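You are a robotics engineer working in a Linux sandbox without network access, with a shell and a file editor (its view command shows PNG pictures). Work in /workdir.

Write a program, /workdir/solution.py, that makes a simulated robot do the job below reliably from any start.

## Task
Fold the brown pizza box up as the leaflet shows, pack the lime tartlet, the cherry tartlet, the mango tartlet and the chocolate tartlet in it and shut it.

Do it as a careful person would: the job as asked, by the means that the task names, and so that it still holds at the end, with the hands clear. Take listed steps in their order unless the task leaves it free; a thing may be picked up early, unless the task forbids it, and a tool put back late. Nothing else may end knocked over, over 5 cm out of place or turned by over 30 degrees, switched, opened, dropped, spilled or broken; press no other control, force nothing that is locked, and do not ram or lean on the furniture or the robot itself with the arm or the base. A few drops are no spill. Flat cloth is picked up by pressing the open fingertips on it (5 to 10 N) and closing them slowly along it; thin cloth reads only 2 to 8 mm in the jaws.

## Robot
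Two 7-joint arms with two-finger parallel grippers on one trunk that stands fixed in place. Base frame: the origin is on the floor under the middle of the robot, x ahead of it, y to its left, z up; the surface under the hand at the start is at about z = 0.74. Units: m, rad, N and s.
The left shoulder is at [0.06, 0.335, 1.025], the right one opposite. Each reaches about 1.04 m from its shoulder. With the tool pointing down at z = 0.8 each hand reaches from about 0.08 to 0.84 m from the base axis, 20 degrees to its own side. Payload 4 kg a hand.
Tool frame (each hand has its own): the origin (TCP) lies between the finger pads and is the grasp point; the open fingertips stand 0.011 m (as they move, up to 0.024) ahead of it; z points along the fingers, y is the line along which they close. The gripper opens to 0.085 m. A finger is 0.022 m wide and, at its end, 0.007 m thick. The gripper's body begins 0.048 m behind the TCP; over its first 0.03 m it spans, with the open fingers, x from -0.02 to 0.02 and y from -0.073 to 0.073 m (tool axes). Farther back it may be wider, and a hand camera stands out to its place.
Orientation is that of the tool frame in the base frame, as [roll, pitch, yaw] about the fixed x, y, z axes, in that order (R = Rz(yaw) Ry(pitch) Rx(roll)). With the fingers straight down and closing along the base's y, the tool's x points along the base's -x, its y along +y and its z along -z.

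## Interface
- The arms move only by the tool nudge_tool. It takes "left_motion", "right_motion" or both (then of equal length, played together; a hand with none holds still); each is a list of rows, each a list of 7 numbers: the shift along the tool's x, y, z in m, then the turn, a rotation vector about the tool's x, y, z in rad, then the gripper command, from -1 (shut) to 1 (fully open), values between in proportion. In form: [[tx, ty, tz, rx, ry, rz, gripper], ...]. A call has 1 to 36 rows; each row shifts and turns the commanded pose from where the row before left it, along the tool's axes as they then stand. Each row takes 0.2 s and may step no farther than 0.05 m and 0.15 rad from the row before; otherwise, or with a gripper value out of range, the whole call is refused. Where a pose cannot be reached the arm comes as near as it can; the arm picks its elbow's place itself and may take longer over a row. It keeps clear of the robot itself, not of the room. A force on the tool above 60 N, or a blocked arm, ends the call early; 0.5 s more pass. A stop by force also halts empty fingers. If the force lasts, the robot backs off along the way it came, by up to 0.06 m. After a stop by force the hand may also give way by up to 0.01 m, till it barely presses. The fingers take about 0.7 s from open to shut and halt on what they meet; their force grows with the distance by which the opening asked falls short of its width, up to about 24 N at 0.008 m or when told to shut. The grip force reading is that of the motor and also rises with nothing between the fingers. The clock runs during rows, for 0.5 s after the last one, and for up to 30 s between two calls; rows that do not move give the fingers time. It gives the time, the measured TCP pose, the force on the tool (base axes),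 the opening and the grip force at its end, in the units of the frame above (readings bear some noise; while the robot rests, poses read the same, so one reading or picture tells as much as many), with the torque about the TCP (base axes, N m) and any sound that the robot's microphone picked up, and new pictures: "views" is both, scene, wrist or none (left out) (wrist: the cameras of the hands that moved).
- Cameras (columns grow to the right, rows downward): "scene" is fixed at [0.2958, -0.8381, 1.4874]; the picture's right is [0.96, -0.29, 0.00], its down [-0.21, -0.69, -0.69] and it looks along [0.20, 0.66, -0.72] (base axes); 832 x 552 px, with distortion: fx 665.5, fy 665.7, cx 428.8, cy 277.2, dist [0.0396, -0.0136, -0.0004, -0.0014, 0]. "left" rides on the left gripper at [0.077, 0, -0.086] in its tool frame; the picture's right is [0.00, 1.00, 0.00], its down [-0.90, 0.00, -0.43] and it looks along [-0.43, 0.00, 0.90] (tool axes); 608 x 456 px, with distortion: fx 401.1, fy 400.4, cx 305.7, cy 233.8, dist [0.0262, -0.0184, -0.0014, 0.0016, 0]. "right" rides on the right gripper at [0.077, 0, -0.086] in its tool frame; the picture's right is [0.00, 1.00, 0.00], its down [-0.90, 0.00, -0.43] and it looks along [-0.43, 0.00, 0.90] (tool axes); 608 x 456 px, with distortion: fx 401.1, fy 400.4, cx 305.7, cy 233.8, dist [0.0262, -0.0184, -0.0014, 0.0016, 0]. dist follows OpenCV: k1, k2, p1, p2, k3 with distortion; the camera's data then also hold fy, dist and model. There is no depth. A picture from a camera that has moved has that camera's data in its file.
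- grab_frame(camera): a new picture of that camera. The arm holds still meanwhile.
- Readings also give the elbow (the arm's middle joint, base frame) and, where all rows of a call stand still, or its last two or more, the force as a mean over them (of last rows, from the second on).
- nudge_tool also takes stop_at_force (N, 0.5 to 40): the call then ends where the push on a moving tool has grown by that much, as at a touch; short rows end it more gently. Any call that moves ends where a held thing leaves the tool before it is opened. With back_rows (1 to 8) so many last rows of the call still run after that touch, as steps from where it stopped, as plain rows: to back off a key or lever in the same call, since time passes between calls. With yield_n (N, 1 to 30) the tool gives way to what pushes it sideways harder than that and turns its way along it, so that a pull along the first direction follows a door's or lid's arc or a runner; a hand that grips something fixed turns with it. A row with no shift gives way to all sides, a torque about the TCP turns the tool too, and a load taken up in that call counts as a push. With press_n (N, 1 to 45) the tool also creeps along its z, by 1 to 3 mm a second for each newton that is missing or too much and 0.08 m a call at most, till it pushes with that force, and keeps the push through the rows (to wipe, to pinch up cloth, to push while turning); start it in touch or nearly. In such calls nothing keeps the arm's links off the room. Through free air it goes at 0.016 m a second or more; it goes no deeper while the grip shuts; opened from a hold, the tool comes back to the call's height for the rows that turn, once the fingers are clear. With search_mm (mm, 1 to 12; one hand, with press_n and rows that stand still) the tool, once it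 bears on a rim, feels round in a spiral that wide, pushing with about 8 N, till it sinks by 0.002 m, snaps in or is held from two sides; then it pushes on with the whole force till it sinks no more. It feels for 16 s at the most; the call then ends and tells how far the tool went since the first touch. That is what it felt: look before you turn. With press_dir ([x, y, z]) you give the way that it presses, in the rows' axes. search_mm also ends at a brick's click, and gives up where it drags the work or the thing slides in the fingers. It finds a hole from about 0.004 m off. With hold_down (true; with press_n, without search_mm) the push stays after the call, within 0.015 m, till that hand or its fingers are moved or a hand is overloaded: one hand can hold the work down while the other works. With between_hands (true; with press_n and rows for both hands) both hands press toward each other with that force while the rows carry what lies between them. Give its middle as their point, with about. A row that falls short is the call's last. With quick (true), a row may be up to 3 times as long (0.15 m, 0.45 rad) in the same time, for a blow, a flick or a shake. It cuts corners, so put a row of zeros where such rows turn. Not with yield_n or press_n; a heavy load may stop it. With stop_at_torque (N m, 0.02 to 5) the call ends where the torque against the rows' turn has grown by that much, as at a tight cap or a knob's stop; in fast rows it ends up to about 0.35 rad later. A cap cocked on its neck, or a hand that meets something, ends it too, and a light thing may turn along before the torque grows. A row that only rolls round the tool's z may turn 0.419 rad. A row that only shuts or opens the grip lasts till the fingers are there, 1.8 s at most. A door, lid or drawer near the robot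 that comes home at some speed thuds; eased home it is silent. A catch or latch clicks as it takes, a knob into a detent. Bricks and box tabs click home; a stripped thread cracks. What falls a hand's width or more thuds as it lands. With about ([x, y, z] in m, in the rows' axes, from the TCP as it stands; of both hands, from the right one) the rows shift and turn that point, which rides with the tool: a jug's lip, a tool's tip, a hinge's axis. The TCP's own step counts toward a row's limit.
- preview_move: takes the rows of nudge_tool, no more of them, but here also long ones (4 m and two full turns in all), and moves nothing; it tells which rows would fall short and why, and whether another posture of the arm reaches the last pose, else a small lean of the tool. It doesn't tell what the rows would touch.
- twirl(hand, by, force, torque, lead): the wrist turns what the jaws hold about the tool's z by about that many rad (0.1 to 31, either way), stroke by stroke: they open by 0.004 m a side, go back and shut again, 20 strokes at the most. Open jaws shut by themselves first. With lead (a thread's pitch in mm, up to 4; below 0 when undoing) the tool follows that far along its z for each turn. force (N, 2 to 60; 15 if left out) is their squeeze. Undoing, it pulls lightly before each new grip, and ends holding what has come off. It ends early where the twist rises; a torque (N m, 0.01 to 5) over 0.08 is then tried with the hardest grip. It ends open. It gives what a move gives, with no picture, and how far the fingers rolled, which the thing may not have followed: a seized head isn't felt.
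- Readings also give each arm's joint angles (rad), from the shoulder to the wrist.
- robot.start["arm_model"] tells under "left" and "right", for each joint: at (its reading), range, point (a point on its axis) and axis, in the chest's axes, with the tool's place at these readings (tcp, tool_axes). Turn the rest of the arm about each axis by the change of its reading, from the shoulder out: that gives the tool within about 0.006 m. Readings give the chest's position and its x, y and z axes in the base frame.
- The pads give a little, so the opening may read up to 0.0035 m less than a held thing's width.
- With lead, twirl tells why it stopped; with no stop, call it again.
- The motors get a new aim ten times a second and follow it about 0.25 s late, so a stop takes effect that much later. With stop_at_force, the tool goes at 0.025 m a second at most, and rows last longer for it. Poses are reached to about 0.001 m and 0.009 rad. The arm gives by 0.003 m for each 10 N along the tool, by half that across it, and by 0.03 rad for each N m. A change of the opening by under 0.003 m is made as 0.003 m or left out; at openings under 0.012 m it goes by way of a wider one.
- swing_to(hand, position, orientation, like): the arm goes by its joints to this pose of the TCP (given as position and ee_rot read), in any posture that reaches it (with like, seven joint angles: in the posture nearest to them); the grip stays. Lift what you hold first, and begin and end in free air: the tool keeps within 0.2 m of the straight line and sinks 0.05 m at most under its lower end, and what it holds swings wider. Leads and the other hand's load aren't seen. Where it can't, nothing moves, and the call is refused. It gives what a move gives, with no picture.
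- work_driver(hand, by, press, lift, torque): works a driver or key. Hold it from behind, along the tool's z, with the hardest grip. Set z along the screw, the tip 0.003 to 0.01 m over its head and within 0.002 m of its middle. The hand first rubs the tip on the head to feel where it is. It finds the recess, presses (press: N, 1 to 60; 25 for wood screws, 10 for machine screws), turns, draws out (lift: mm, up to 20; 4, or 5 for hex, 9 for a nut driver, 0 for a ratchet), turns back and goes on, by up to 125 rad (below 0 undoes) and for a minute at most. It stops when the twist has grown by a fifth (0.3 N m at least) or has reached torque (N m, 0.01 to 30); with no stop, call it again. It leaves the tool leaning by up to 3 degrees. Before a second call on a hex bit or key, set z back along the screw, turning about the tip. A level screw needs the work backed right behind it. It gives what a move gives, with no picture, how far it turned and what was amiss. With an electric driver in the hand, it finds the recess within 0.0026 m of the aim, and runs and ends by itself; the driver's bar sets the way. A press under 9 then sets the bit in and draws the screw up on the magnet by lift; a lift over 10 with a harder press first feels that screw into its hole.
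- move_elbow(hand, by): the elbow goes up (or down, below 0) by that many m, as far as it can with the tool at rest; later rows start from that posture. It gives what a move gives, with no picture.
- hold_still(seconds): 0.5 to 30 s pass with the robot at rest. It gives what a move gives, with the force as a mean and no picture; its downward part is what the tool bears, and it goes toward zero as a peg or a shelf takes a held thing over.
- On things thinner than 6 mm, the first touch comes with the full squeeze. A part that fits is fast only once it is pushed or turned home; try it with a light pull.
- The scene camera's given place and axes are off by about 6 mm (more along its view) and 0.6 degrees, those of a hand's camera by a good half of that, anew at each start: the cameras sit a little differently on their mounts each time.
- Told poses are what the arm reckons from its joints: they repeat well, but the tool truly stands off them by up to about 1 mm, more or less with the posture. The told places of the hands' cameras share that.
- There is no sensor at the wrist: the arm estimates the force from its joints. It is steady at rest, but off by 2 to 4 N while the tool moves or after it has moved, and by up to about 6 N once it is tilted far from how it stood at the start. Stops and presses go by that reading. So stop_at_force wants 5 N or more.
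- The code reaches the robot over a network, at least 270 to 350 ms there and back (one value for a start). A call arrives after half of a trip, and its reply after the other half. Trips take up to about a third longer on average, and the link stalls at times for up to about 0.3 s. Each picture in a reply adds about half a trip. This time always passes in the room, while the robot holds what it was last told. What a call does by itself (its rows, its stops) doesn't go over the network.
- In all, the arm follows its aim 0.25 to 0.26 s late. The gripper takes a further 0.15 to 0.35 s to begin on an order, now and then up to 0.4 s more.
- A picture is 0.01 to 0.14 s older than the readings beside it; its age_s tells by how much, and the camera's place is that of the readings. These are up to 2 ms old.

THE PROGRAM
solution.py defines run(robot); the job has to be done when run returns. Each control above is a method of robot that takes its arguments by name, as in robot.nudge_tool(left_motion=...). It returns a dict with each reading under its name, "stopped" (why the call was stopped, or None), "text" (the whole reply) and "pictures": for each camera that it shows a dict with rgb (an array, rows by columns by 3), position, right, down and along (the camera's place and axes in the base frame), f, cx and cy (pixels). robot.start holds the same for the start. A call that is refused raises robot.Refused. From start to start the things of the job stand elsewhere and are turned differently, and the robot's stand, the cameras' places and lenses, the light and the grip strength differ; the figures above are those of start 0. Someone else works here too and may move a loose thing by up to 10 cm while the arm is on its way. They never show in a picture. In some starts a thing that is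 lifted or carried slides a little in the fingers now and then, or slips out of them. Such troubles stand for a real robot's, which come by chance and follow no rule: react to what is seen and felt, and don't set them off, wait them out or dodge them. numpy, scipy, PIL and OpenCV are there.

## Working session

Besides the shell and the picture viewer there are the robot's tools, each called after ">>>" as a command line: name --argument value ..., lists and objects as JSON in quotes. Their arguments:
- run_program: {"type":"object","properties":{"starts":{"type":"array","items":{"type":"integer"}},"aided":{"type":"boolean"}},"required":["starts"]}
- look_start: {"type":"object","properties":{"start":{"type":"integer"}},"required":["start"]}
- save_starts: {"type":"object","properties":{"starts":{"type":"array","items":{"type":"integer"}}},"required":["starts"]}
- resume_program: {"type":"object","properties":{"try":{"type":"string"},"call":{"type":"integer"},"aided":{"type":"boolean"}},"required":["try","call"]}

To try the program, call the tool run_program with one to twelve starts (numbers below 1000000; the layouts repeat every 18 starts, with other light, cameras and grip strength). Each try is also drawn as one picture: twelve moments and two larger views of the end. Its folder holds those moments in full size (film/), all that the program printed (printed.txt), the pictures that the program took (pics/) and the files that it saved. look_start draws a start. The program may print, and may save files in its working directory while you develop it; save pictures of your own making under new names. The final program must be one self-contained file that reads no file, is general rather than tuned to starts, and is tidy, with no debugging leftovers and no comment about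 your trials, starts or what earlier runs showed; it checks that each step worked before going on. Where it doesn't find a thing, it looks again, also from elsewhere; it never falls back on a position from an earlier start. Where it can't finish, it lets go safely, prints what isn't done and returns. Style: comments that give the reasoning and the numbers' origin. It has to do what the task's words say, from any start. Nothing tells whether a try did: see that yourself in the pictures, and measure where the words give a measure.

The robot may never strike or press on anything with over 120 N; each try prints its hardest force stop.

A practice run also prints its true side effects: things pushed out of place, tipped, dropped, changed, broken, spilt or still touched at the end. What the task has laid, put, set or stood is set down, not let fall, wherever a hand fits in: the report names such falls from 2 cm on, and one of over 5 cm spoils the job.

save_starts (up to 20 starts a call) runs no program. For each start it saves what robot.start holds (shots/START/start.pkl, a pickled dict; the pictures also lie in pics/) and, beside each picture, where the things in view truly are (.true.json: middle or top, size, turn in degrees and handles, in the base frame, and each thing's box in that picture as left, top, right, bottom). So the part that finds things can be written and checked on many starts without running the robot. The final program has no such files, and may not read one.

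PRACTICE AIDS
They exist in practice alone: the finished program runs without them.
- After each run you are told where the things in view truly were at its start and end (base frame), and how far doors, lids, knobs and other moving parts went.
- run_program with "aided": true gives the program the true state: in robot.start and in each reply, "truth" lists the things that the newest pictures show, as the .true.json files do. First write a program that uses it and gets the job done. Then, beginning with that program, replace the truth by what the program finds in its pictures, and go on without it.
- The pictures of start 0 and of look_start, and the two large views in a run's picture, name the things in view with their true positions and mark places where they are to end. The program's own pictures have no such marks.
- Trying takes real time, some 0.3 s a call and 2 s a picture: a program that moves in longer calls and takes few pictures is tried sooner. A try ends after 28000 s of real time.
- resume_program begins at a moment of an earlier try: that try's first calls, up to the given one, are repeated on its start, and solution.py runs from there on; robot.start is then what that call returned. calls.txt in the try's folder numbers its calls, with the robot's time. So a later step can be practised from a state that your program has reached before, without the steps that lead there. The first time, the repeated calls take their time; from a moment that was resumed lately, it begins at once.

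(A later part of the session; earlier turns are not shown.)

```bash
cd /workdir; cat src/p3.py src/p4.py
```

```text
# --------------------------------------------------------------------------- the box

# The box frame has its origin in the middle of the floor, y toward the lid and x away from the robot.
# All sizes were measured on the flat blank, in mm.
CARD = 2.5              # thickness
MID = 1.3               # height of the creases' axes


def mirrored(half):
    return half + [(-x, y) for x, y in reversed(half)]


# name: (parent, a point of the crease, direction from the crease to the free edge, outline on the flat blank)
# The box can rock on the crease between the floor and the back wall, so both their angles count from the table.
PANELS = {
    'floor': (None, (0, 96.8), -Y, mirrored([(91.4, -96.6), (91.4, 96.8)])),
    'front': ('floor', (0, -96.6), -Y, mirrored([(93, -96.6), (93, -139.5)])),
    'top': ('front', (0, -139.5), -Y, mirrored([(89, -139.5), (89, -146.4)])),
    'inner': ('top', (0, -146.4), -Y, mirrored([(88.5, -146.4), (85.7, -188), (68, -188), (66, -191),
                                                (35, -191), (33, -188)])),
    'back': (None, (0, 96.8), Y, mirrored([(91.4, 96.8), (91.4, 139.8)])),
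    'lid': ('back', (0, 139.8), Y, mirrored([(88, 139.8), (88, 322.7)])),
    'flap': ('lid', (0, 322.7), Y, mirrored([(82.5, 322.7), (71, 357.7)])),
}
SIDES = {-1: 'near', 1: 'far'}
for sign, word in SIDES.items():
    for name, parent, crease, out, outline in (
            ('side', 'floor', (91.4, 0), sign * X, [(91.4, -93.3), (134.7, -93.3), (134.7, 93.3), (91.4, 93.3)]),
            ('front ear', word + ' side', (0, -93.3), -Y,
             [(94.5, -93.3), (132.7, -93.3), (132.7, -131), (122.5, -150), (94.5, -150)]),
            ('back ear', word + ' side', (0, 93.3), Y,
             [(94.5, 93.3), (132.7, 93.3), (132.7, 123.5), (123.5, 143.3), (94.5, 143.3)]),
            ('wing', 'lid', (87, 0), sign * X,
             [(87, 144), (100, 150), (114, 165), (122.5, 184), (122.5, 302.5), (87, 315.5)])):
        PANELS[word + ' ' + name] = (parent, (sign * crease[0], crease[1]), out, [(sign * x, y) for x, y in outline])


class Box:
    """Where the box lies (a Frame) and how far each crease is folded (degrees)."""

    def __init__(self, frame, folds=None):
        self.frame, self.folds = frame, dict(folds or dict.fromkeys(PANELS, 0.0))

    def values(self, names):
        return np.r_[self.frame.pose, [self.folds[name] for name in names]]

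    def with_values(self, names, values):
        return Box(Frame(*values[:3], self.frame.hand), {**self.folds, **dict(zip(names, values[3:]))})

    def slope(self):
        """How far the lid has come over: 0 when it lies flat, 180 when it is shut."""
        return self.folds['back'] + self.folds['lid']

    def height(self):
        return np.concatenate(self.corners(), 1)[..., 2].max()

    def corners(self):
        """For each panel its corners in the room: [outer or inner face, corner, xyz]."""
        placed, corners = {None: (self.frame.axes, self.frame.origin)}, []
        for name, (parent, crease, out, outline) in PANELS.items():
            (turn, shift), pivot = placed[parent], vec(*crease, MID)
            fold = turned(vec(out[1], -out[0], 0), self.folds[name])
            turn, shift = placed[name] = turn @ fold, shift + turn @ (pivot - fold @ pivot)
            corners.append(np.array([[(x, y, z) for x, y in outline] for z in (0, CARD)]) @ turn.T + shift)
        return corners


# --------------------------------------------------------------------------- pictures

# What one of a hand's own fingers hides of its picture (px) when shut and when open, with a margin for the
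# camera's mounting. The other finger is its mirror image.
SHUT_FINGER = np.array([(-20, 456), (150, 340), (225, 340), (240, 282), (268, 266), (304, 266), (304, 456)])
OPEN_FINGER = np.array([(-20, 456), (-20, 410), (55, 350), (120, 285), (185, 285), (185, 380), (160, 456)])


class Picture:
    """A picture with its camera, sorted into card, table and the rest."""

    def __init__(self, data, mount, shut=True):
        self.data, self.mount = data, mount
        self.rgb = cv2.GaussianBlur(np.asarray(data['rgb'], np.float32), (0, 0), 0.7)
        self.position = in_mm(data['position'])
        self.axes = np.column_stack([data['right'], data['down'], data['along']])
        finger = cv2.fillPoly(np.zeros(self.rgb.shape[:2], np.uint8), [SHUT_FINGER if shut else OPEN_FINGER], 1)
        self.clear = (finger | finger[:, ::-1]) == 0
        # Logs of colours' ratios don't depend on the light's strength. The table has as much red as blue, so
        # balancing those on it removes the colour cast. Card is then 0.3 to 0.6 warm and paper up to 0.15.
        warmth, green = self.tints(1)
        table = (green > 0.1) & (green - warmth / 2 > 0.05) & self.clear
        cast, level = (np.median(warmth[table]), np.median(green[table])) if table.any() else (0, 0.2)
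        self.warmth, green = self.tints(np.exp(cast * vec(-0.5, 0, 0.5)))
        self.card = (self.warmth > 0.21) & (green < 0.16)
        self.table = (green > 0.45 * level) & ~self.card & self.clear      # glare halves its green at worst

    def tints(self, gains):
        """How warm (red against blue) and how green each pixel is; the offset calms the noise in the dark."""
        red, green, blue = np.moveaxis(np.log(self.rgb * gains + 12), 2, 0)
        # Where a bright picture clips the red, it is put as far above green as green is above blue, as in card.
        red = np.where(self.rgb[..., 0] > 247, np.maximum(red, 2 * green - blue), red)
        return red - blue, green - (red + blue) / 2

    def project(self, points, mount=None):
        """Pixels of room points. `mount` is the camera's true shift (mm) and turn (mrad) in its told axes."""
        mount = self.mount if mount is None else mount
        seen = ((points - self.position) @ self.axes - mount[:3]) @ cv2.Rodrigues(mount[3:] / 1000)[0]
        # Far outside the view the lens's polynomial turns back on itself, hence the limits.
        x, y = np.moveaxis(np.clip(seen[..., :2] / np.maximum(seen[..., 2:], 10), -30, 30), -1, 0)
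        k1, k2, p1, p2, _ = self.data['dist']
        square = np.minimum(x * x + y * y, 1.2)
        scale = 1 + k1 * square + k2 * square ** 2 + 2 * (p1 * np.clip(y, -1, 1) + p2 * np.clip(x, -1, 1))
        return np.stack([self.data['f'] * (x * scale + p2 * square) + self.data['cx'],
                         self.data['fy'] * (y * scale + p1 * square) + self.data['cy']], -1)

    def at(self, layer, pixels):
        """Values of a layer at a table of pixels; 0 outside the picture."""
        return cv2.remap(layer.astype(np.float32), pixels.astype(np.float32), None, cv2.INTER_LINEAR)

    def silhouette(self, corners):
        mask = np.zeros(self.card.shape, np.uint8)
        pixels = np.rint(self.project(np.concatenate(corners, 1)) * 16).astype(np.int32)
        for panel in np.split(pixels, np.cumsum([panel.shape[1] for panel in corners])[:-1], 1):
            cv2.fillPoly(mask, [panel[0]], 1, shift=4)
            cv2.fillPoly(mask, [panel[1]], 1, shift=4)
        return mask


def overlap(pictures, box):
    """Pixels of card that the box's silhouette covers, less the other pixels that it covers."""
    corners, score = box.corners(), 0
    for picture in pictures:
        covered = (picture.silhouette(corners) > 0) & picture.clear
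        score += 2 * np.count_nonzero(covered & picture.card) - np.count_nonzero(covered)
    return score


def climb(pictures, box):
    """Shifts and turns the box while the overlap grows."""
    pose, best, stride = box.frame.pose, overlap(pictures, box), 16
    while stride >= 2:
        before = best
        for change in np.vstack([np.eye(3), -np.eye(3)]) * vec(1, 1, 0.3) * stride:
            score = overlap(pictures, box.with_values([], pose + change))
            if score > best:
                pose, best = pose + change, score
        stride /= 2 if best == before else 1
    return box.with_values([], pose)


def scan(pictures, box, name):
    """Tries all angles of a crease; the expected one stays unless another is clearly better."""
    highest = 54 if name == 'front' else 120        # the sides stop the front wall at 92, and it keeps 0.6 of that
    tries = [box.with_values([name], np.r_[box.frame.pose, angle]) for angle in range(0, highest + 1, 6)]
    best = max(tries, key=lambda other: overlap(pictures, other))
    return best if overlap(pictures, best) > overlap(pictures, box) + 150 else box


def best_fit(pictures, boxes, creases=()):
    """Coarse fit: of several guesses at the box, each one placed and bent to suit the pictures, the best."""
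    boxes = [climb(pictures, box) for box in boxes]
    for name in creases:
        boxes = [scan(pictures, box, name) for box in boxes]
    return max(boxes, key=lambda box: overlap(pictures, box))


def rim(box):
    """Points every 7 mm along all panels' edges, [face, point, xyz], and each one's edge and panel."""
    points, along, panels = [], [], []
    for (name, (_, _, _, outline)), corners in zip(PANELS.items(), box.corners()):
        for first in range(len(outline)):
            start, edge = corners[:, first - 1], corners[:, first] - corners[:, first - 1]
            count = int(np.linalg.norm(np.subtract(outline[first], outline[first - 1])) / 7)
            points.append(start[:, None] + edge[:, None] * (np.arange(count)[:, None] + 0.5) / max(count, 1))
            along += [edge[0] / np.linalg.norm(edge[0])] * count
            panels += [name] * count
    return np.concatenate(points, 1), np.array(along), np.array(panels)


def match_edges(picture, box, reach):
    """Looks for the card's edge across the box's silhouette, up to `reach` px to either side.

    Returns the rim points that should be seen, their faces and normals, and where along each normal
    the edge was found (nan for nowhere).
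    """
    points, along, _ = rim(box)
    pixels = picture.project(points)
    normal = (picture.project(points[0] + along) - pixels[0]) @ [[0, 1], [-1, 0]]
    normal /= np.linalg.norm(normal, axis=1, keepdims=True) + 1e-9
    across = lambda middle, steps: middle[:, None] + normal[:, None] * steps[:, None]
    covered = picture.at(picture.silhouette(box.corners()), across(pixels.mean(0), vec(-6, -3.5, 3.5, 6))) > 0.5
    normal[covered[:, 2]] *= -1
    face = (np.sum((pixels[1] - pixels[0]) * normal, 1) > 0).astype(int)
    pixels = pixels[face, np.arange(len(face))]
    steps = np.arange(-reach - 5, reach + 6.0)
    profile = across(pixels, steps)
    index = np.flatnonzero((covered[:, 0] == covered[:, 1]) & (covered[:, 2] == covered[:, 3])
                           & (covered[:, 1] != covered[:, 2]) & (picture.at(picture.clear, profile).min(1) > 0.99))
    found = np.full(len(index), np.nan)
    cards, colours = picture.at(picture.card, profile) > 0.5, picture.at(picture.rgb, profile)
    for row, (card, colour) in enumerate(zip(cards[index], colours[index])):
        ends = [i for i in np.flatnonzero(card[4:-5] & ~card[5:-4]) + 4
                if card[i - 3:i].all() and not card[i + 1:i + 5].any()]
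        if ends:
            # The edge lies where the blend from the card's colour to the background's is half done.
            i = min(ends, key=lambda end: abs(steps[end]))
            blend = colour[i - 2:i + 5] @ vec(1, 0, -1)
            share = np.clip((blend[1:-1] - blend[-1]) / max(blend[0] - blend[-1], 1), 0, 1)
            found[row] = steps[i] - 1.5 + share.sum() + pixels[index[row]] @ normal[index[row]]
    return index, face[index], normal[index], found


def refine(pictures, box, names=(), calibrate=False):
    """Fine fit of the box's place and the named creases to the card's edges, by least squares.

    With `calibrate` the cameras' mounts are fitted too. Returns the box and the share of its
    silhouette that was found within 2 px.
    """
    mounts = list({id(picture.mount): picture.mount for picture in pictures}.values()) if calibrate else []
    count = 3 + len(names)
    values = np.concatenate([box.values(names), *mounts])
    expected = np.r_[values[:count], np.zeros(6 * len(mounts))]
    # How far each value may well be off; the mounts' 3.5 mm and 6 mrad are the task's.
    spread = np.r_[20, 20, 5, np.full(len(names), 10), [3.5, 3.5, 3.5, 6, 6, 6] * len(mounts)]

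    def misses(trial):
        points = rim(box.with_values(names, trial[:count]))[0]
        tried = {id(mount): part for mount, part in zip(mounts, trial[count:].reshape(-1, 6))}
        return np.concatenate([
            np.sum(picture.project(points[face, index], tried.get(id(picture.mount))) * normal, 1) - found
            for picture, (index, face, normal, found) in zip(pictures, matches)])

    for reach in (14, 8, 4, 4):
        matches = [match_edges(picture, box, reach) for picture in pictures]
        miss = misses(values)
        slopes = np.nan_to_num([(misses(values + change) - miss) / 0.05 for change in np.eye(len(values)) * 0.05])
        # Edges that are far off for this round count less: they belong to something else.
        weights = np.nan_to_num(1 / (1 + (miss / (reach / 4)) ** 2))
        values = values - np.linalg.solve((slopes * weights) @ slopes.T + np.diag(spread ** -2.0),
                                          (slopes * weights) @ np.nan_to_num(miss) + (values - expected) / spread ** 2)
        box = box.with_values(names, values[:count])
        for mount, part in zip(mounts, values[count:].reshape(-1, 6)):
            mount[:] = part
    miss = misses(values)
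    return box, np.count_nonzero(np.abs(miss) < 2) / max(len(miss), 40)


def search_blank(pictures):
    """Finds the flat blank anywhere on the table, with its lid to either side."""
    flat = [Box(Frame(x, y, yaw, hand)) for x in range(400, 800, 50) for y in range(-300, 301, 60)
            for yaw in range(-60, 61, 30) for hand in (1, -1)]
    flat.sort(key=lambda box: -overlap(pictures, box))
    starts = [box for hand in (1, -1) for box in [box for box in flat if box.frame.hand == hand][:2]]
    return best_fit(pictures, starts)


# --------------------------------------------------------------------------- the table and the tartlets

CELL = 2.0              # mm, of the maps seen from above
GRID = np.stack(np.meshgrid(np.arange(200, 960, CELL), np.arange(-660, 660, CELL), [0.0], indexing='ij'), -1)[:, :, 0]
RIM = 19.0              # height of a tartlet's rim; it is 54 mm across there and 30 mm high in all
FILLINGS = ('lime', 'cherry', 'mango', 'chocolate')


def ring(inner, outer):
    """A filter that gives the mean over a ring (mm)."""
    reach = np.arange(-int(outer / CELL), int(outer / CELL) + 1) * CELL
    radius = np.hypot(*np.meshgrid(reach, reach))
    mask = (radius >= inner) & (radius <= outer)
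    return (mask / mask.sum()).astype(np.float32)


def mean_over(layer, inner, outer):
    return cv2.filter2D(layer.astype(np.float32), -1, ring(inner, outer), borderType=cv2.BORDER_CONSTANT)


def filling_of(rgb, distance):
    """Names a filling by its colour, in shares of the cream's brightness; `distance` is from the middle."""
    rgb = rgb / np.percentile(rgb[distance < 12, 0], 80)
    red, green, blue = np.median(rgb[(distance > 13) & (distance < 19)], 0)
    if green - blue < 0.23:     # 0.05 for the dark fillings, 0.43 for the light ones
        return 'cherry' if 2 * red - green > 1 else 'chocolate'     # 1.4 and 0.5
    # A bright picture turns both light ones the same yellow, but the lime's leaf stays green.
    red, green, blue = rgb[distance < 19].T
    return 'lime' if np.percentile(green - np.maximum(red, blue), 98) > 0.07 else 'mango'


def find_tartlets(picture):
    """The tartlets that a picture shows whole, by filling: a white star, 20 mm across, in a disc of warm colours."""
    pixels = picture.project(GRID + RIM * Z)
    rgb, warm = picture.at(picture.rgb, pixels), np.clip(picture.at(picture.warmth, pixels) / 0.2 - 0.4, 0, 1)
    seen = picture.at(picture.clear, pixels) > 0.99
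    # Seen at a slant the cream, which stands above the rim, would seem to lie farther from the camera.
    pixels = picture.project(GRID + (RIM + 4) * Z)
    cream = ((picture.at(picture.warmth, pixels) < 0.25)
             & (picture.at(picture.rgb.min(2), pixels) > 1.25 * mean_over(rgb.min(2), 13, 20)))
    # A clear star scores 0.9 and the leaflet's drawings up to 0.6. A slant blurs a star down to 0.5; then the
    # disc's outline has to show too, which it does on the table though not on card.
    star = mean_over(cream, 0, 9) - 2 * mean_over(cream, 13, 20)
    disc = mean_over(warm, 21, 26) - mean_over(warm, 29, 34)
    likely = (star > 0.72) | ((cv2.dilate(star, np.ones((5, 5))) > 0.4) & (disc > 0.38))
    likely &= (mean_over(warm > 0.35, 13, 24) > 0.85) & (mean_over(seen, 0, 27) > 0.97)
    score = likely * np.maximum(star, 2 * disc)
    found = {}
    while score.max() > 0:
        distance = np.linalg.norm(GRID - GRID.reshape(-1, 3)[score.argmax()], axis=2)
        found.setdefault(filling_of(rgb, distance), GRID[(distance < 7) & (score > 0.85 * score.max())].mean(0))
        score[distance < 40] = 0
    return found


class Table:
    """What the pictures show of the table top around the box."""

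    def __init__(self, pictures, box, tartlets):
        top, other = np.zeros((2, *GRID.shape[:2]), bool)
        for picture in pictures:
            pixels = picture.project(GRID)
            hidden = cv2.dilate(picture.silhouette(box.corners()), np.ones((9, 9), np.uint8)) > 0
            top |= picture.at(picture.table, pixels) > 0.5
            other |= picture.at(picture.clear & ~hidden, pixels) > 0.99
        # The means bridge the dark joints between the boards.
        top = mean_over(top, 0, 10) > 0.5
        other = mean_over(other & ~top, 0, 6) > 0.9
        for place in tartlets.values():
            distance = np.linalg.norm(GRID - place, axis=2)
            top, other = top | (distance < 45), other & (distance > 55)
        self.top, x = top, GRID[:, 0, 0]
        # The near edge runs along y, where "other" gives way to table; the leaflet stands beyond the box.
        ahead = np.abs(GRID[0, :, 1]) < 300
        turn = np.cumsum((other[:, ahead].sum(1) - top[:, ahead].sum(1)) * (x < 560))
        self.edge = x[np.flatnonzero(turn == turn.max())[-1]] + CELL / 2
        self.leaflet = GRID[other & (GRID[..., 0] > self.edge + 150)]
```

```bash
cd /workdir; sed -n 1,330p src/p6.py
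```

```text
# --------------------------------------------------------------------------- the job

# Where a finger comes down beside the blank to take hold of an edge (box frame).
BITE_SPOTS = vec((-153, 0, 0), (153, 0, 0), (-141, 243, 0), (141, 243, 0), (0, -209, 0), (0, 376, 0))
# Where the tartlets go: room for the fingers all round, and for the wings and the flap along the walls.
SLOTS = [vec(36, 40, CARD), vec(-36, 40, CARD), vec(36, -34, CARD), vec(-36, -34, CARD)]
# The rims are 52 to 53 mm across and differ in firmness. Jaws that take one with under 7 N can bounce, and their
# blows of over 20 N crush it. These openings give 8 to 12 N: steady, and a dent of a millimetre or so at worst.
GRIPS = {'lime': 47.5, 'cherry': 45.5, 'mango': 45.5, 'chocolate': 49}
SAG = 15                # a held tartlet can slide this far down before its rim leaves the fingertips
# Places of the fingertips (x, y to the hand's own side, z) from which the cameras look outward for tartlets.
LOOKOUTS = [(600, 330, 350), (600, 150, 330), (440, 420, 330), (440, 150, 330)]

# How the creases stand when a step has worked, and when it has broken off and the card has sprung back.
LOCKED = {'front': 89.5, 'top': 85, 'inner': 94,
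          **dict.fromkeys(['near side', 'far side', 'near front ear', 'far front ear'], 89)}
FRONT_STATES = [{}, *[{'front': 45, 'top': 18 + inner / 2.5, 'inner': inner} for inner in (5, 23, 42, 60)]]
ROCKED_STATES = [{'floor': 35, 'back': 0}, {'floor': 0, 'back': 35}, {'floor': 0, 'back': 0}]
RAISED_STATES = [{'floor': 0, 'back': 43, 'lid': 15}, {'floor': 0, 'back': 37, 'lid': 0}]
SHUT_STATES = [{'back': 89, 'lid': 91,
                **dict.fromkeys(['flap', 'near wing', 'far wing', 'near back ear', 'far back ear'], 89)},
               {'back': 51, 'lid': 55, 'flap': 66}, {'back': 43, 'lid': 15, 'flap': 66}]
TIPPED = 31             # by the panels' areas, the flat lid outweighs a tray that stands up this far
SHUT = 169              # from this slope on the flap is behind the wall; a lid that doesn't hold springs back to 105


class Job:
    """The steps of the job. Each one starts from a fresh look and ends with one that checks it."""

    def __init__(self, robot):
        self.arms = Arms(robot)
        self.mounts = {hand: np.zeros(6) for hand in HANDS}
        self.box = self.table = None
        self.front = self.rear = None       # the hands on the front wall's side and on the lid's side
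        self.tartlets = {}                  # where each was last seen or set down, in the room
        self.sighted = set()                # those that have been seen since they were last asked for
        self.fallen = set()                 # those that slipped out and have to be set down properly
        self.bias = np.zeros(3)             # from where the box is seen to where it is felt
        self.extra = dict.fromkeys(PANELS, 0)       # how much farther a crease has to be folded on another try

    # ------------------------------------------------------------------ seeing

    def shoot(self, paths):
        """Moves, comes to rest and takes a picture with each hand that moved."""
        self.arms.travel(paths, views='wrist')
        pictures = [Picture(self.arms.reply['pictures'][hand], self.mounts[hand], self.arms.gap[hand] < 5)
                    for hand in paths]
        for found in map(find_tartlets, pictures):
            self.tartlets.update(found)
            self.sighted.update(found)
        return pictures

    def headroom(self):
        return max(self.box.height() + 40, 110)

    def rise(self, hand):
        """A waypoint straight above the hand that clears the box."""
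        tip, along = self.arms.tip(hand), self.arms.measured(hand)[1][:, 2] @ self.arms.frame.axes
        return Way(self.arms.nearest(hand, vec(*tip[:2], max(tip[2], self.headroom())), along))

    def shoot_box(self, higher=0):
        """One camera above the tray and one above the lid, each looking toward its end of the box.

        When either stands up, the front hand stays outside and tilts to look in, which shows the whole floor.
        """
        self.arms.frame = upright = Frame(hand=self.box.frame.hand)
        standing = self.headroom() > 150
        views = (((-130, 240, 0.55), (207, 320, 0)) if standing else ((-62, 230, 0), (262, 230, 0)))
        paths = {}
        for hand, camera, (y, z, tilt) in zip((self.front, self.rear), (Y, -Y), views):
            tip, along = upright.from_room(self.box.frame.to_room((0, y, z + higher))), -Z + tilt * Y
            paths[hand] = [self.rise(hand), Way(self.arms.nearest(hand, tip, along), along, camera, 0)]
        return self.shoot(paths)

    def look(self, creases=(), guesses=({},)):
        """Finds the box anew and measures the named creases.

        Each guess holds angles that a step may have left; the one that suits the pictures best is taken.
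        """
        folds = [{**self.box.folds, **guess} for guess in guesses]
        frame = self.box.frame
        # A good fit finds 0.8 of the outline and a wrong one 0.4; glare and things beside the box lie between.
        for higher, enough in ((0, 0.7), (50, 0.6), (0, 0.5)):
            boxes = [Box(frame, guess) for guess in folds]
            self.box = max(boxes, key=Box.height)
            pictures = self.shoot_box(higher)
            box = best_fit(pictures, boxes, creases)
            # A shut lid lies within the tray's outline, where no edge tells its angle more finely.
            box, share = refine(pictures, box, creases if box.slope() < SHUT else ())
            # A box that has moved far is looked at again from right above its new place.
            if share > enough and np.linalg.norm(box.frame.origin - frame.origin) < 30:
                self.box, self.arms.frame = box, box.frame.shifted(self.bias)
                return
            frame = box.frame
        raise Trouble('the box does not look as it should')

    def look_out(self, names):
        """Looks around from one place after another until the named tartlets have been seen."""
        self.arms.frame, pictures = ROOM, []
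        self.sighted -= set(names)
        for x, y, z in LOOKOUTS:
            pictures += self.shoot({hand: [self.rise(hand), Way(vec(x, side * y, z), -Z, -side * Y, 0)]
                                    for hand, side in zip(HANDS, (1, -1))})
            if self.sighted.issuperset(names):
                return pictures
        pictures += self.shoot_box()
        if not self.sighted.issuperset(names):
            raise Trouble('not in sight: the %s tartlet' % min(set(names) - self.sighted))
        return pictures

    def survey(self):
        """Finds the blank, the tartlets, the table's edge and the leaflet, and calibrates the hand cameras."""
        self.arms.frame, paths = ROOM, {}
        for hand, side in zip(HANDS, (1, -1)):
            paths[hand] = [Way(vec(420, side * 230, 350), -Z, -X, 0)]
            if np.abs(np.subtract(self.arms.reply[hand + '_joint angles'], POSTURE)).max() > 2:
                self.arms.swing(hand, paths[hand][0].tip)
        first = self.shoot(paths)
        self.box = search_blank(first)
        self.front, self.rear = HANDS[::-1] if self.box.frame.hand > 0 else HANDS
        # Between the two views each hand makes a quarter turn, which tells its camera's offset from the box's.
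        second = self.shoot_box()
        for mount in self.mounts.values():
            mount[:] = 0
        self.box, share = refine(first + second, refine(first + second, self.box)[0], calibrate=True)
        if share < 0.6:
            raise Trouble('the blank was not found')
        around = self.look_out([name for name in FILLINGS if name not in self.tartlets])
        self.table = Table(second + around, self.box, self.tartlets)

    # ------------------------------------------------------------------ handling a tartlet

    def grasp_for(self, name, hand, lean):
        """The fingers' direction and the camera's side for taking a tartlet where it stands (room frame).

        The hand leans by `lean` toward the robot, or as its reach demands, and turns if a finger would have no room.
        """
        place, walls = self.tartlets[name], rim(self.box)[0][0]
        walls = walls[(walls[:, 2] > 6) & (walls[:, 2] < 120), :2]
        others = [spot[:2] for other, spot in self.tartlets.items() if other != name]

        def room(camera):
            fingers = place[:2] + np.outer([-41, 41], np.cross(Z, camera)[:2])
            return min([20, *(np.linalg.norm(fingers - spot, axis=1).min() - 27 for spot in others),
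                        np.linalg.norm(fingers[:, None] - walls, axis=2).min(initial=20)])

        side = 1 if hand == 'left' else -1
        camera = max((turned(Z, side * yaw) @ -X for yaw in (0, 30, -30, 60, 90)), key=room)
        leaning = [-Z * cosd(angle) - camera * sind(angle)
                   for angle in sorted(range(-15, 36, 5), key=lambda angle: abs(angle - lean))]
        return min(leaning, key=lambda along: sum(np.linalg.norm(self.arms.overreach(hand, place + height * Z, along))
                                                  for height in (5, 65))), camera

    @staticmethod
    def grip_offset(along):
        """From a tartlet's foot to the fingertips that hold it by the rim, 4 mm clear of the ground."""
        return RIM * Z + along * (RIM - 4 - 11 * np.hypot(*along[:2])) / -along[2]

    def pick(self, name, hand, lean=0):
        """Takes a tartlet by its rim; returns the fingers' direction."""
        arms = self.arms
        arms.frame, other = ROOM, HANDS[hand == 'left']
        arms.travel({other: [self.rise(other), Way(vec(430, 430 if other == 'left' else -430, 260), -Z, -X)]})
        for _ in range(4):
            place, (along, camera) = self.tartlets[name], self.grasp_for(name, hand, lean)
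            offset = self.grip_offset(along)
            ways = [Way(place + offset + 60 * Z, along, camera, 85)]
            if np.linalg.norm(arms.tip(hand) - ways[0].tip) > 40:
                over = arms.nearest(hand, place + offset + self.headroom() * Z, along)
                ways = [self.rise(hand), Way(over, along, camera, 85)] + ways
            # It may have been moved while the hand was on its way, so the last look is from right above it.
            seen = find_tartlets(self.shoot({hand: ways})[0]).get(name)
            if seen is None:
                arms.move({hand: [self.rise(hand)]})
                self.look_out([name])
                raise Trouble('the %s tartlet was not where it had been' % name)
            if np.linalg.norm(seen - place) < 15:
                break
        arms.move({hand: [Way(seen + offset + 48 * Z, gap=70, rows=3)]})
        advance = along * (tip_ahead(GRIPS[name]) - tip_ahead(70))      # of the fingertips as they shut
        arms.move({hand: [Way(seen + offset + self.ground(seen) * Z - advance), Way(rows=2)]}, stop_at_force=8)
        for gap in (GRIPS[name], GRIPS[name] - 3):      # the second is for a tartlet that has a dent
            if not arms.jaws(hand, gap):
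                break
            if self.gripping(hand, 3):
                return along, camera
        self.let_go(name, hand)
        raise Trouble('the %s tartlet is not in the fingers' % name)

    def gripping(self, hand, force=1.5):
        """Whether something of a tartlet's width is held; empty jaws at rest read under 1 N."""
        return 42 < self.arms.opening(hand) < 56 and self.arms.reply[hand + '_grip_force'] >= force

    def ground(self, place):
        """The height of what lies under a place: card or the table."""
        x, y, _ = self.box.frame.from_room(place)
        flat = self.box.folds['back'] < 10
        return CARD if abs(x) < 91 and -97 < y < (323 if flat else 97) else 0

    def carry(self, name, hand, grasp, route):
        """Carries the held tartlet's foot along (room place, fingers' direction) pairs and sets it down."""
        arms, (along, camera) = self.arms, grasp
        route = [(vec(*self.tartlets[name][:2], route[0][0][2]), along)] + route
        ways = [Way(place + self.grip_offset(direction), direction, camera, rows=2) for place, direction in route]
        try:
            try:
                arms.move({hand: ways[:-1]}, step=25)
            except Trouble:
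                # One that has only slid in the fingers is set down and taken anew, but not on top of a wall.
                if not self.gripping(hand) or arms.tip(hand)[2] < ways[-2].tip[2] - 10:
                    raise
                arms.move({hand: ways[-2:-1]}, step=25)
            with suppress(Trouble):     # one that has slid touches down early
                arms.move({hand: [ways[-1], Way()]}, stop_at_force=8)
            if not self.gripping(hand):
                raise Trouble('the %s tartlet slipped out' % name)
            if arms.tip(hand)[2] > ways[-1].tip[2] + SAG + 5:
                arms.move({hand: ways[-2::-1]}, step=25)
                raise Trouble('something stands where the %s tartlet is to go' % name)
        except Trouble:
            self.fallen.add(name)
            raise
        finally:
            # Also after a stop: a tartlet that is still held is lowered until it stands, never let fall.
            self.let_go(name, hand)

    def let_go(self, name, hand):
        arms = self.arms
        offset = self.grip_offset(arms.measured(hand)[1][:, 2])
        place = (arms.tip(hand) - offset) * vec(1, 1, 0)
        down = place + offset + self.ground(place) * Z
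        if self.gripping(hand) and arms.tip(hand)[2] > down[2] + 3:
            with suppress(Trouble):
                arms.move({hand: [Way(down)]}, stop_at_force=6)
        self.tartlets[name] = place
        arms.jaws(hand, 63)
        arms.move({hand: [Way(arms.tip(hand) + 10 * Z, rows=2), Way(arms.tip(hand) + 65 * Z)]})

    def carry_height(self, name, places):
        """A tartlet goes just above the table, so that a slip does no harm, unless another is in the way."""
        line = np.vstack([np.linspace(start[:2], end[:2], 30) for start, end in zip(places, places[1:])])
        near = any(np.linalg.norm(line - spot[:2], axis=1).min() < 82
                   for other, spot in self.tartlets.items() if other != name)
        return SAG + (33 if near else 3)

    def make_room(self, frames, margin):
        """Sets aside any tartlet that the box, going through these places, or the fingers at its edges would hit."""
        pegs = [place + 8 * out for across in SIDES for place, out, _ in in_nooks(across)]
        outline = np.vstack([np.vstack([rim(Box(frame, self.box.folds))[0][0, ::3], frame.to_room(pegs)])[:, :2]
                             for frame in frames])
        spots = frames[-1].to_room(BITE_SPOTS)[:, :2]

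        def clearance(places):
            """Beyond the tartlet's radius of 27 mm, the card gets 5 mm and a finger 21."""
            places = places[..., :2]
            return np.minimum(KDTree(outline).query(places)[0] - 32, KDTree(spots).query(places)[0] - 48)

        for name in FILLINGS:
            if clearance(self.tartlets[name]) >= margin:
                continue
            hand = 'left' if self.tartlets[name][1] > 0 else 'right'
            self.arms.frame = ROOM
            free = GRID[::3, ::3][mean_over(self.table.top, 0, 45)[::3, ::3] > 0.98]
            free = free[(clearance(free) > margin + 15) & (np.abs(free[:, 1]) < 540)]
            for other, place in self.tartlets.items():
                free = free[np.linalg.norm(free - place, axis=1) > (100 if other != name else 0)]
            free = [place for place in free[np.argsort(np.linalg.norm(free - self.tartlets[name], axis=1))]
                    if place[0] > 370 and not self.arms.overreach(hand, place + 60 * Z).any()]
            if not free:
                raise Trouble('no room to set the %s tartlet aside' % name)
            grasp = self.pick(name, hand)
            height = self.carry_height(name, [self.tartlets[name], free[0]])
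            self.carry(name, hand, grasp, [(free[0] + height * Z, grasp[0]), (free[0], grasp[0])])
            self.look()

    # ------------------------------------------------------------------ placing the box

    def slide_blank(self, lowest, highest):
        """Slides the blank square in front of the robot, its floor's middle between these x.

        Both pegs take their places against the card, on the better of its two diagonals, and move as one.
        """
        arms, side = self.arms, self.box.frame.hand
        hands, lag = (self.front, self.rear), np.zeros(3)

        def course():
            x, y, _ = pose = self.box.frame.pose
            inset = min((highest - lowest) / 2, 15)
            goal = vec(np.clip(x, lowest + inset, highest - inset), side * np.clip(side * y, -105, -75), 0) - lag
            return [Frame(*between, side) for between in np.linspace(pose, goal, 9)]

        def leeway(pegs):
            """The pegs must stay on the table and off the leaflet, and should be in reach when upright."""
            tips = [(hand, frame.to_room(peg[0])) for frame in frames for hand, peg in zip(hands, pegs)]
            return min(min(tip[0] - self.table.edge,
                           np.linalg.norm(self.table.leaflet - tip, axis=1).min(initial=99) - 20,
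                           30 - np.linalg.norm(arms.overreach(hand, tip)) / 4) for hand, tip in tips)

        def ways(hand, peg):
            place, out, push = peg

            def at(frame, off=0, height=0, force=0 * Z, rows=1):
                tip = frame.to_room(place + off * out)
                along = unit(arms.overreach(hand, tip) - WRIST * Z)
                tip = arms.nearest(hand, tip + (height + 11 * np.hypot(*along[:2])) * Z, along)
                return Way(tip, along, frame.axes @ -X, 0, frame.axes @ force, rows)

            first, last, down = frames[0], frames[-1], push * Z
            return ([self.rise(hand), at(first, 9, 100)],
                    [at(first, 9, 10), at(first, 9, 0, down, 3), Way(), at(first, 0, 0, push, 4), Way()]
                    + [at(frame, 0, 0, push, rows) for frame in frames[1:]]
                    + [Way(rows=2), at(last, 4, 0, down, 2), at(last, 4, 6, rows=2), at(last, 4, 70)])

        for _ in range(4):
            x, y, yaw = self.box.frame.pose
            if lowest <= x <= highest and -120 <= side * y <= -60 and abs(yaw) < 2:
                return
            self.make_room(course()[1:], 8)
            arms.frame, frames = ROOM, course()
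            pegs = max(map(in_nooks, SIDES), key=leeway)
            stride = max(np.linalg.norm(frames[1].to_room(peg[0]) - frames[0].to_room(peg[0])) for peg in pegs)
            rows = 1 + int(stride / 8)
            paths = {hand: ways(hand, peg) for hand, peg in zip(hands, pegs)}
            arms.travel({hand: path[0] for hand, path in paths.items()})
            arms.move({hand: path[1] for hand, path in paths.items()})
            self.box = Box(frames[-1], self.box.folds)
            self.look()
            # The blank has up to 7 mm and 3 degrees of play between the pegs, which the next round allows for.
            lag = np.clip(self.box.frame.pose - frames[-1].pose, -vec(7, 0, 3), vec(7, 0, 3))
```

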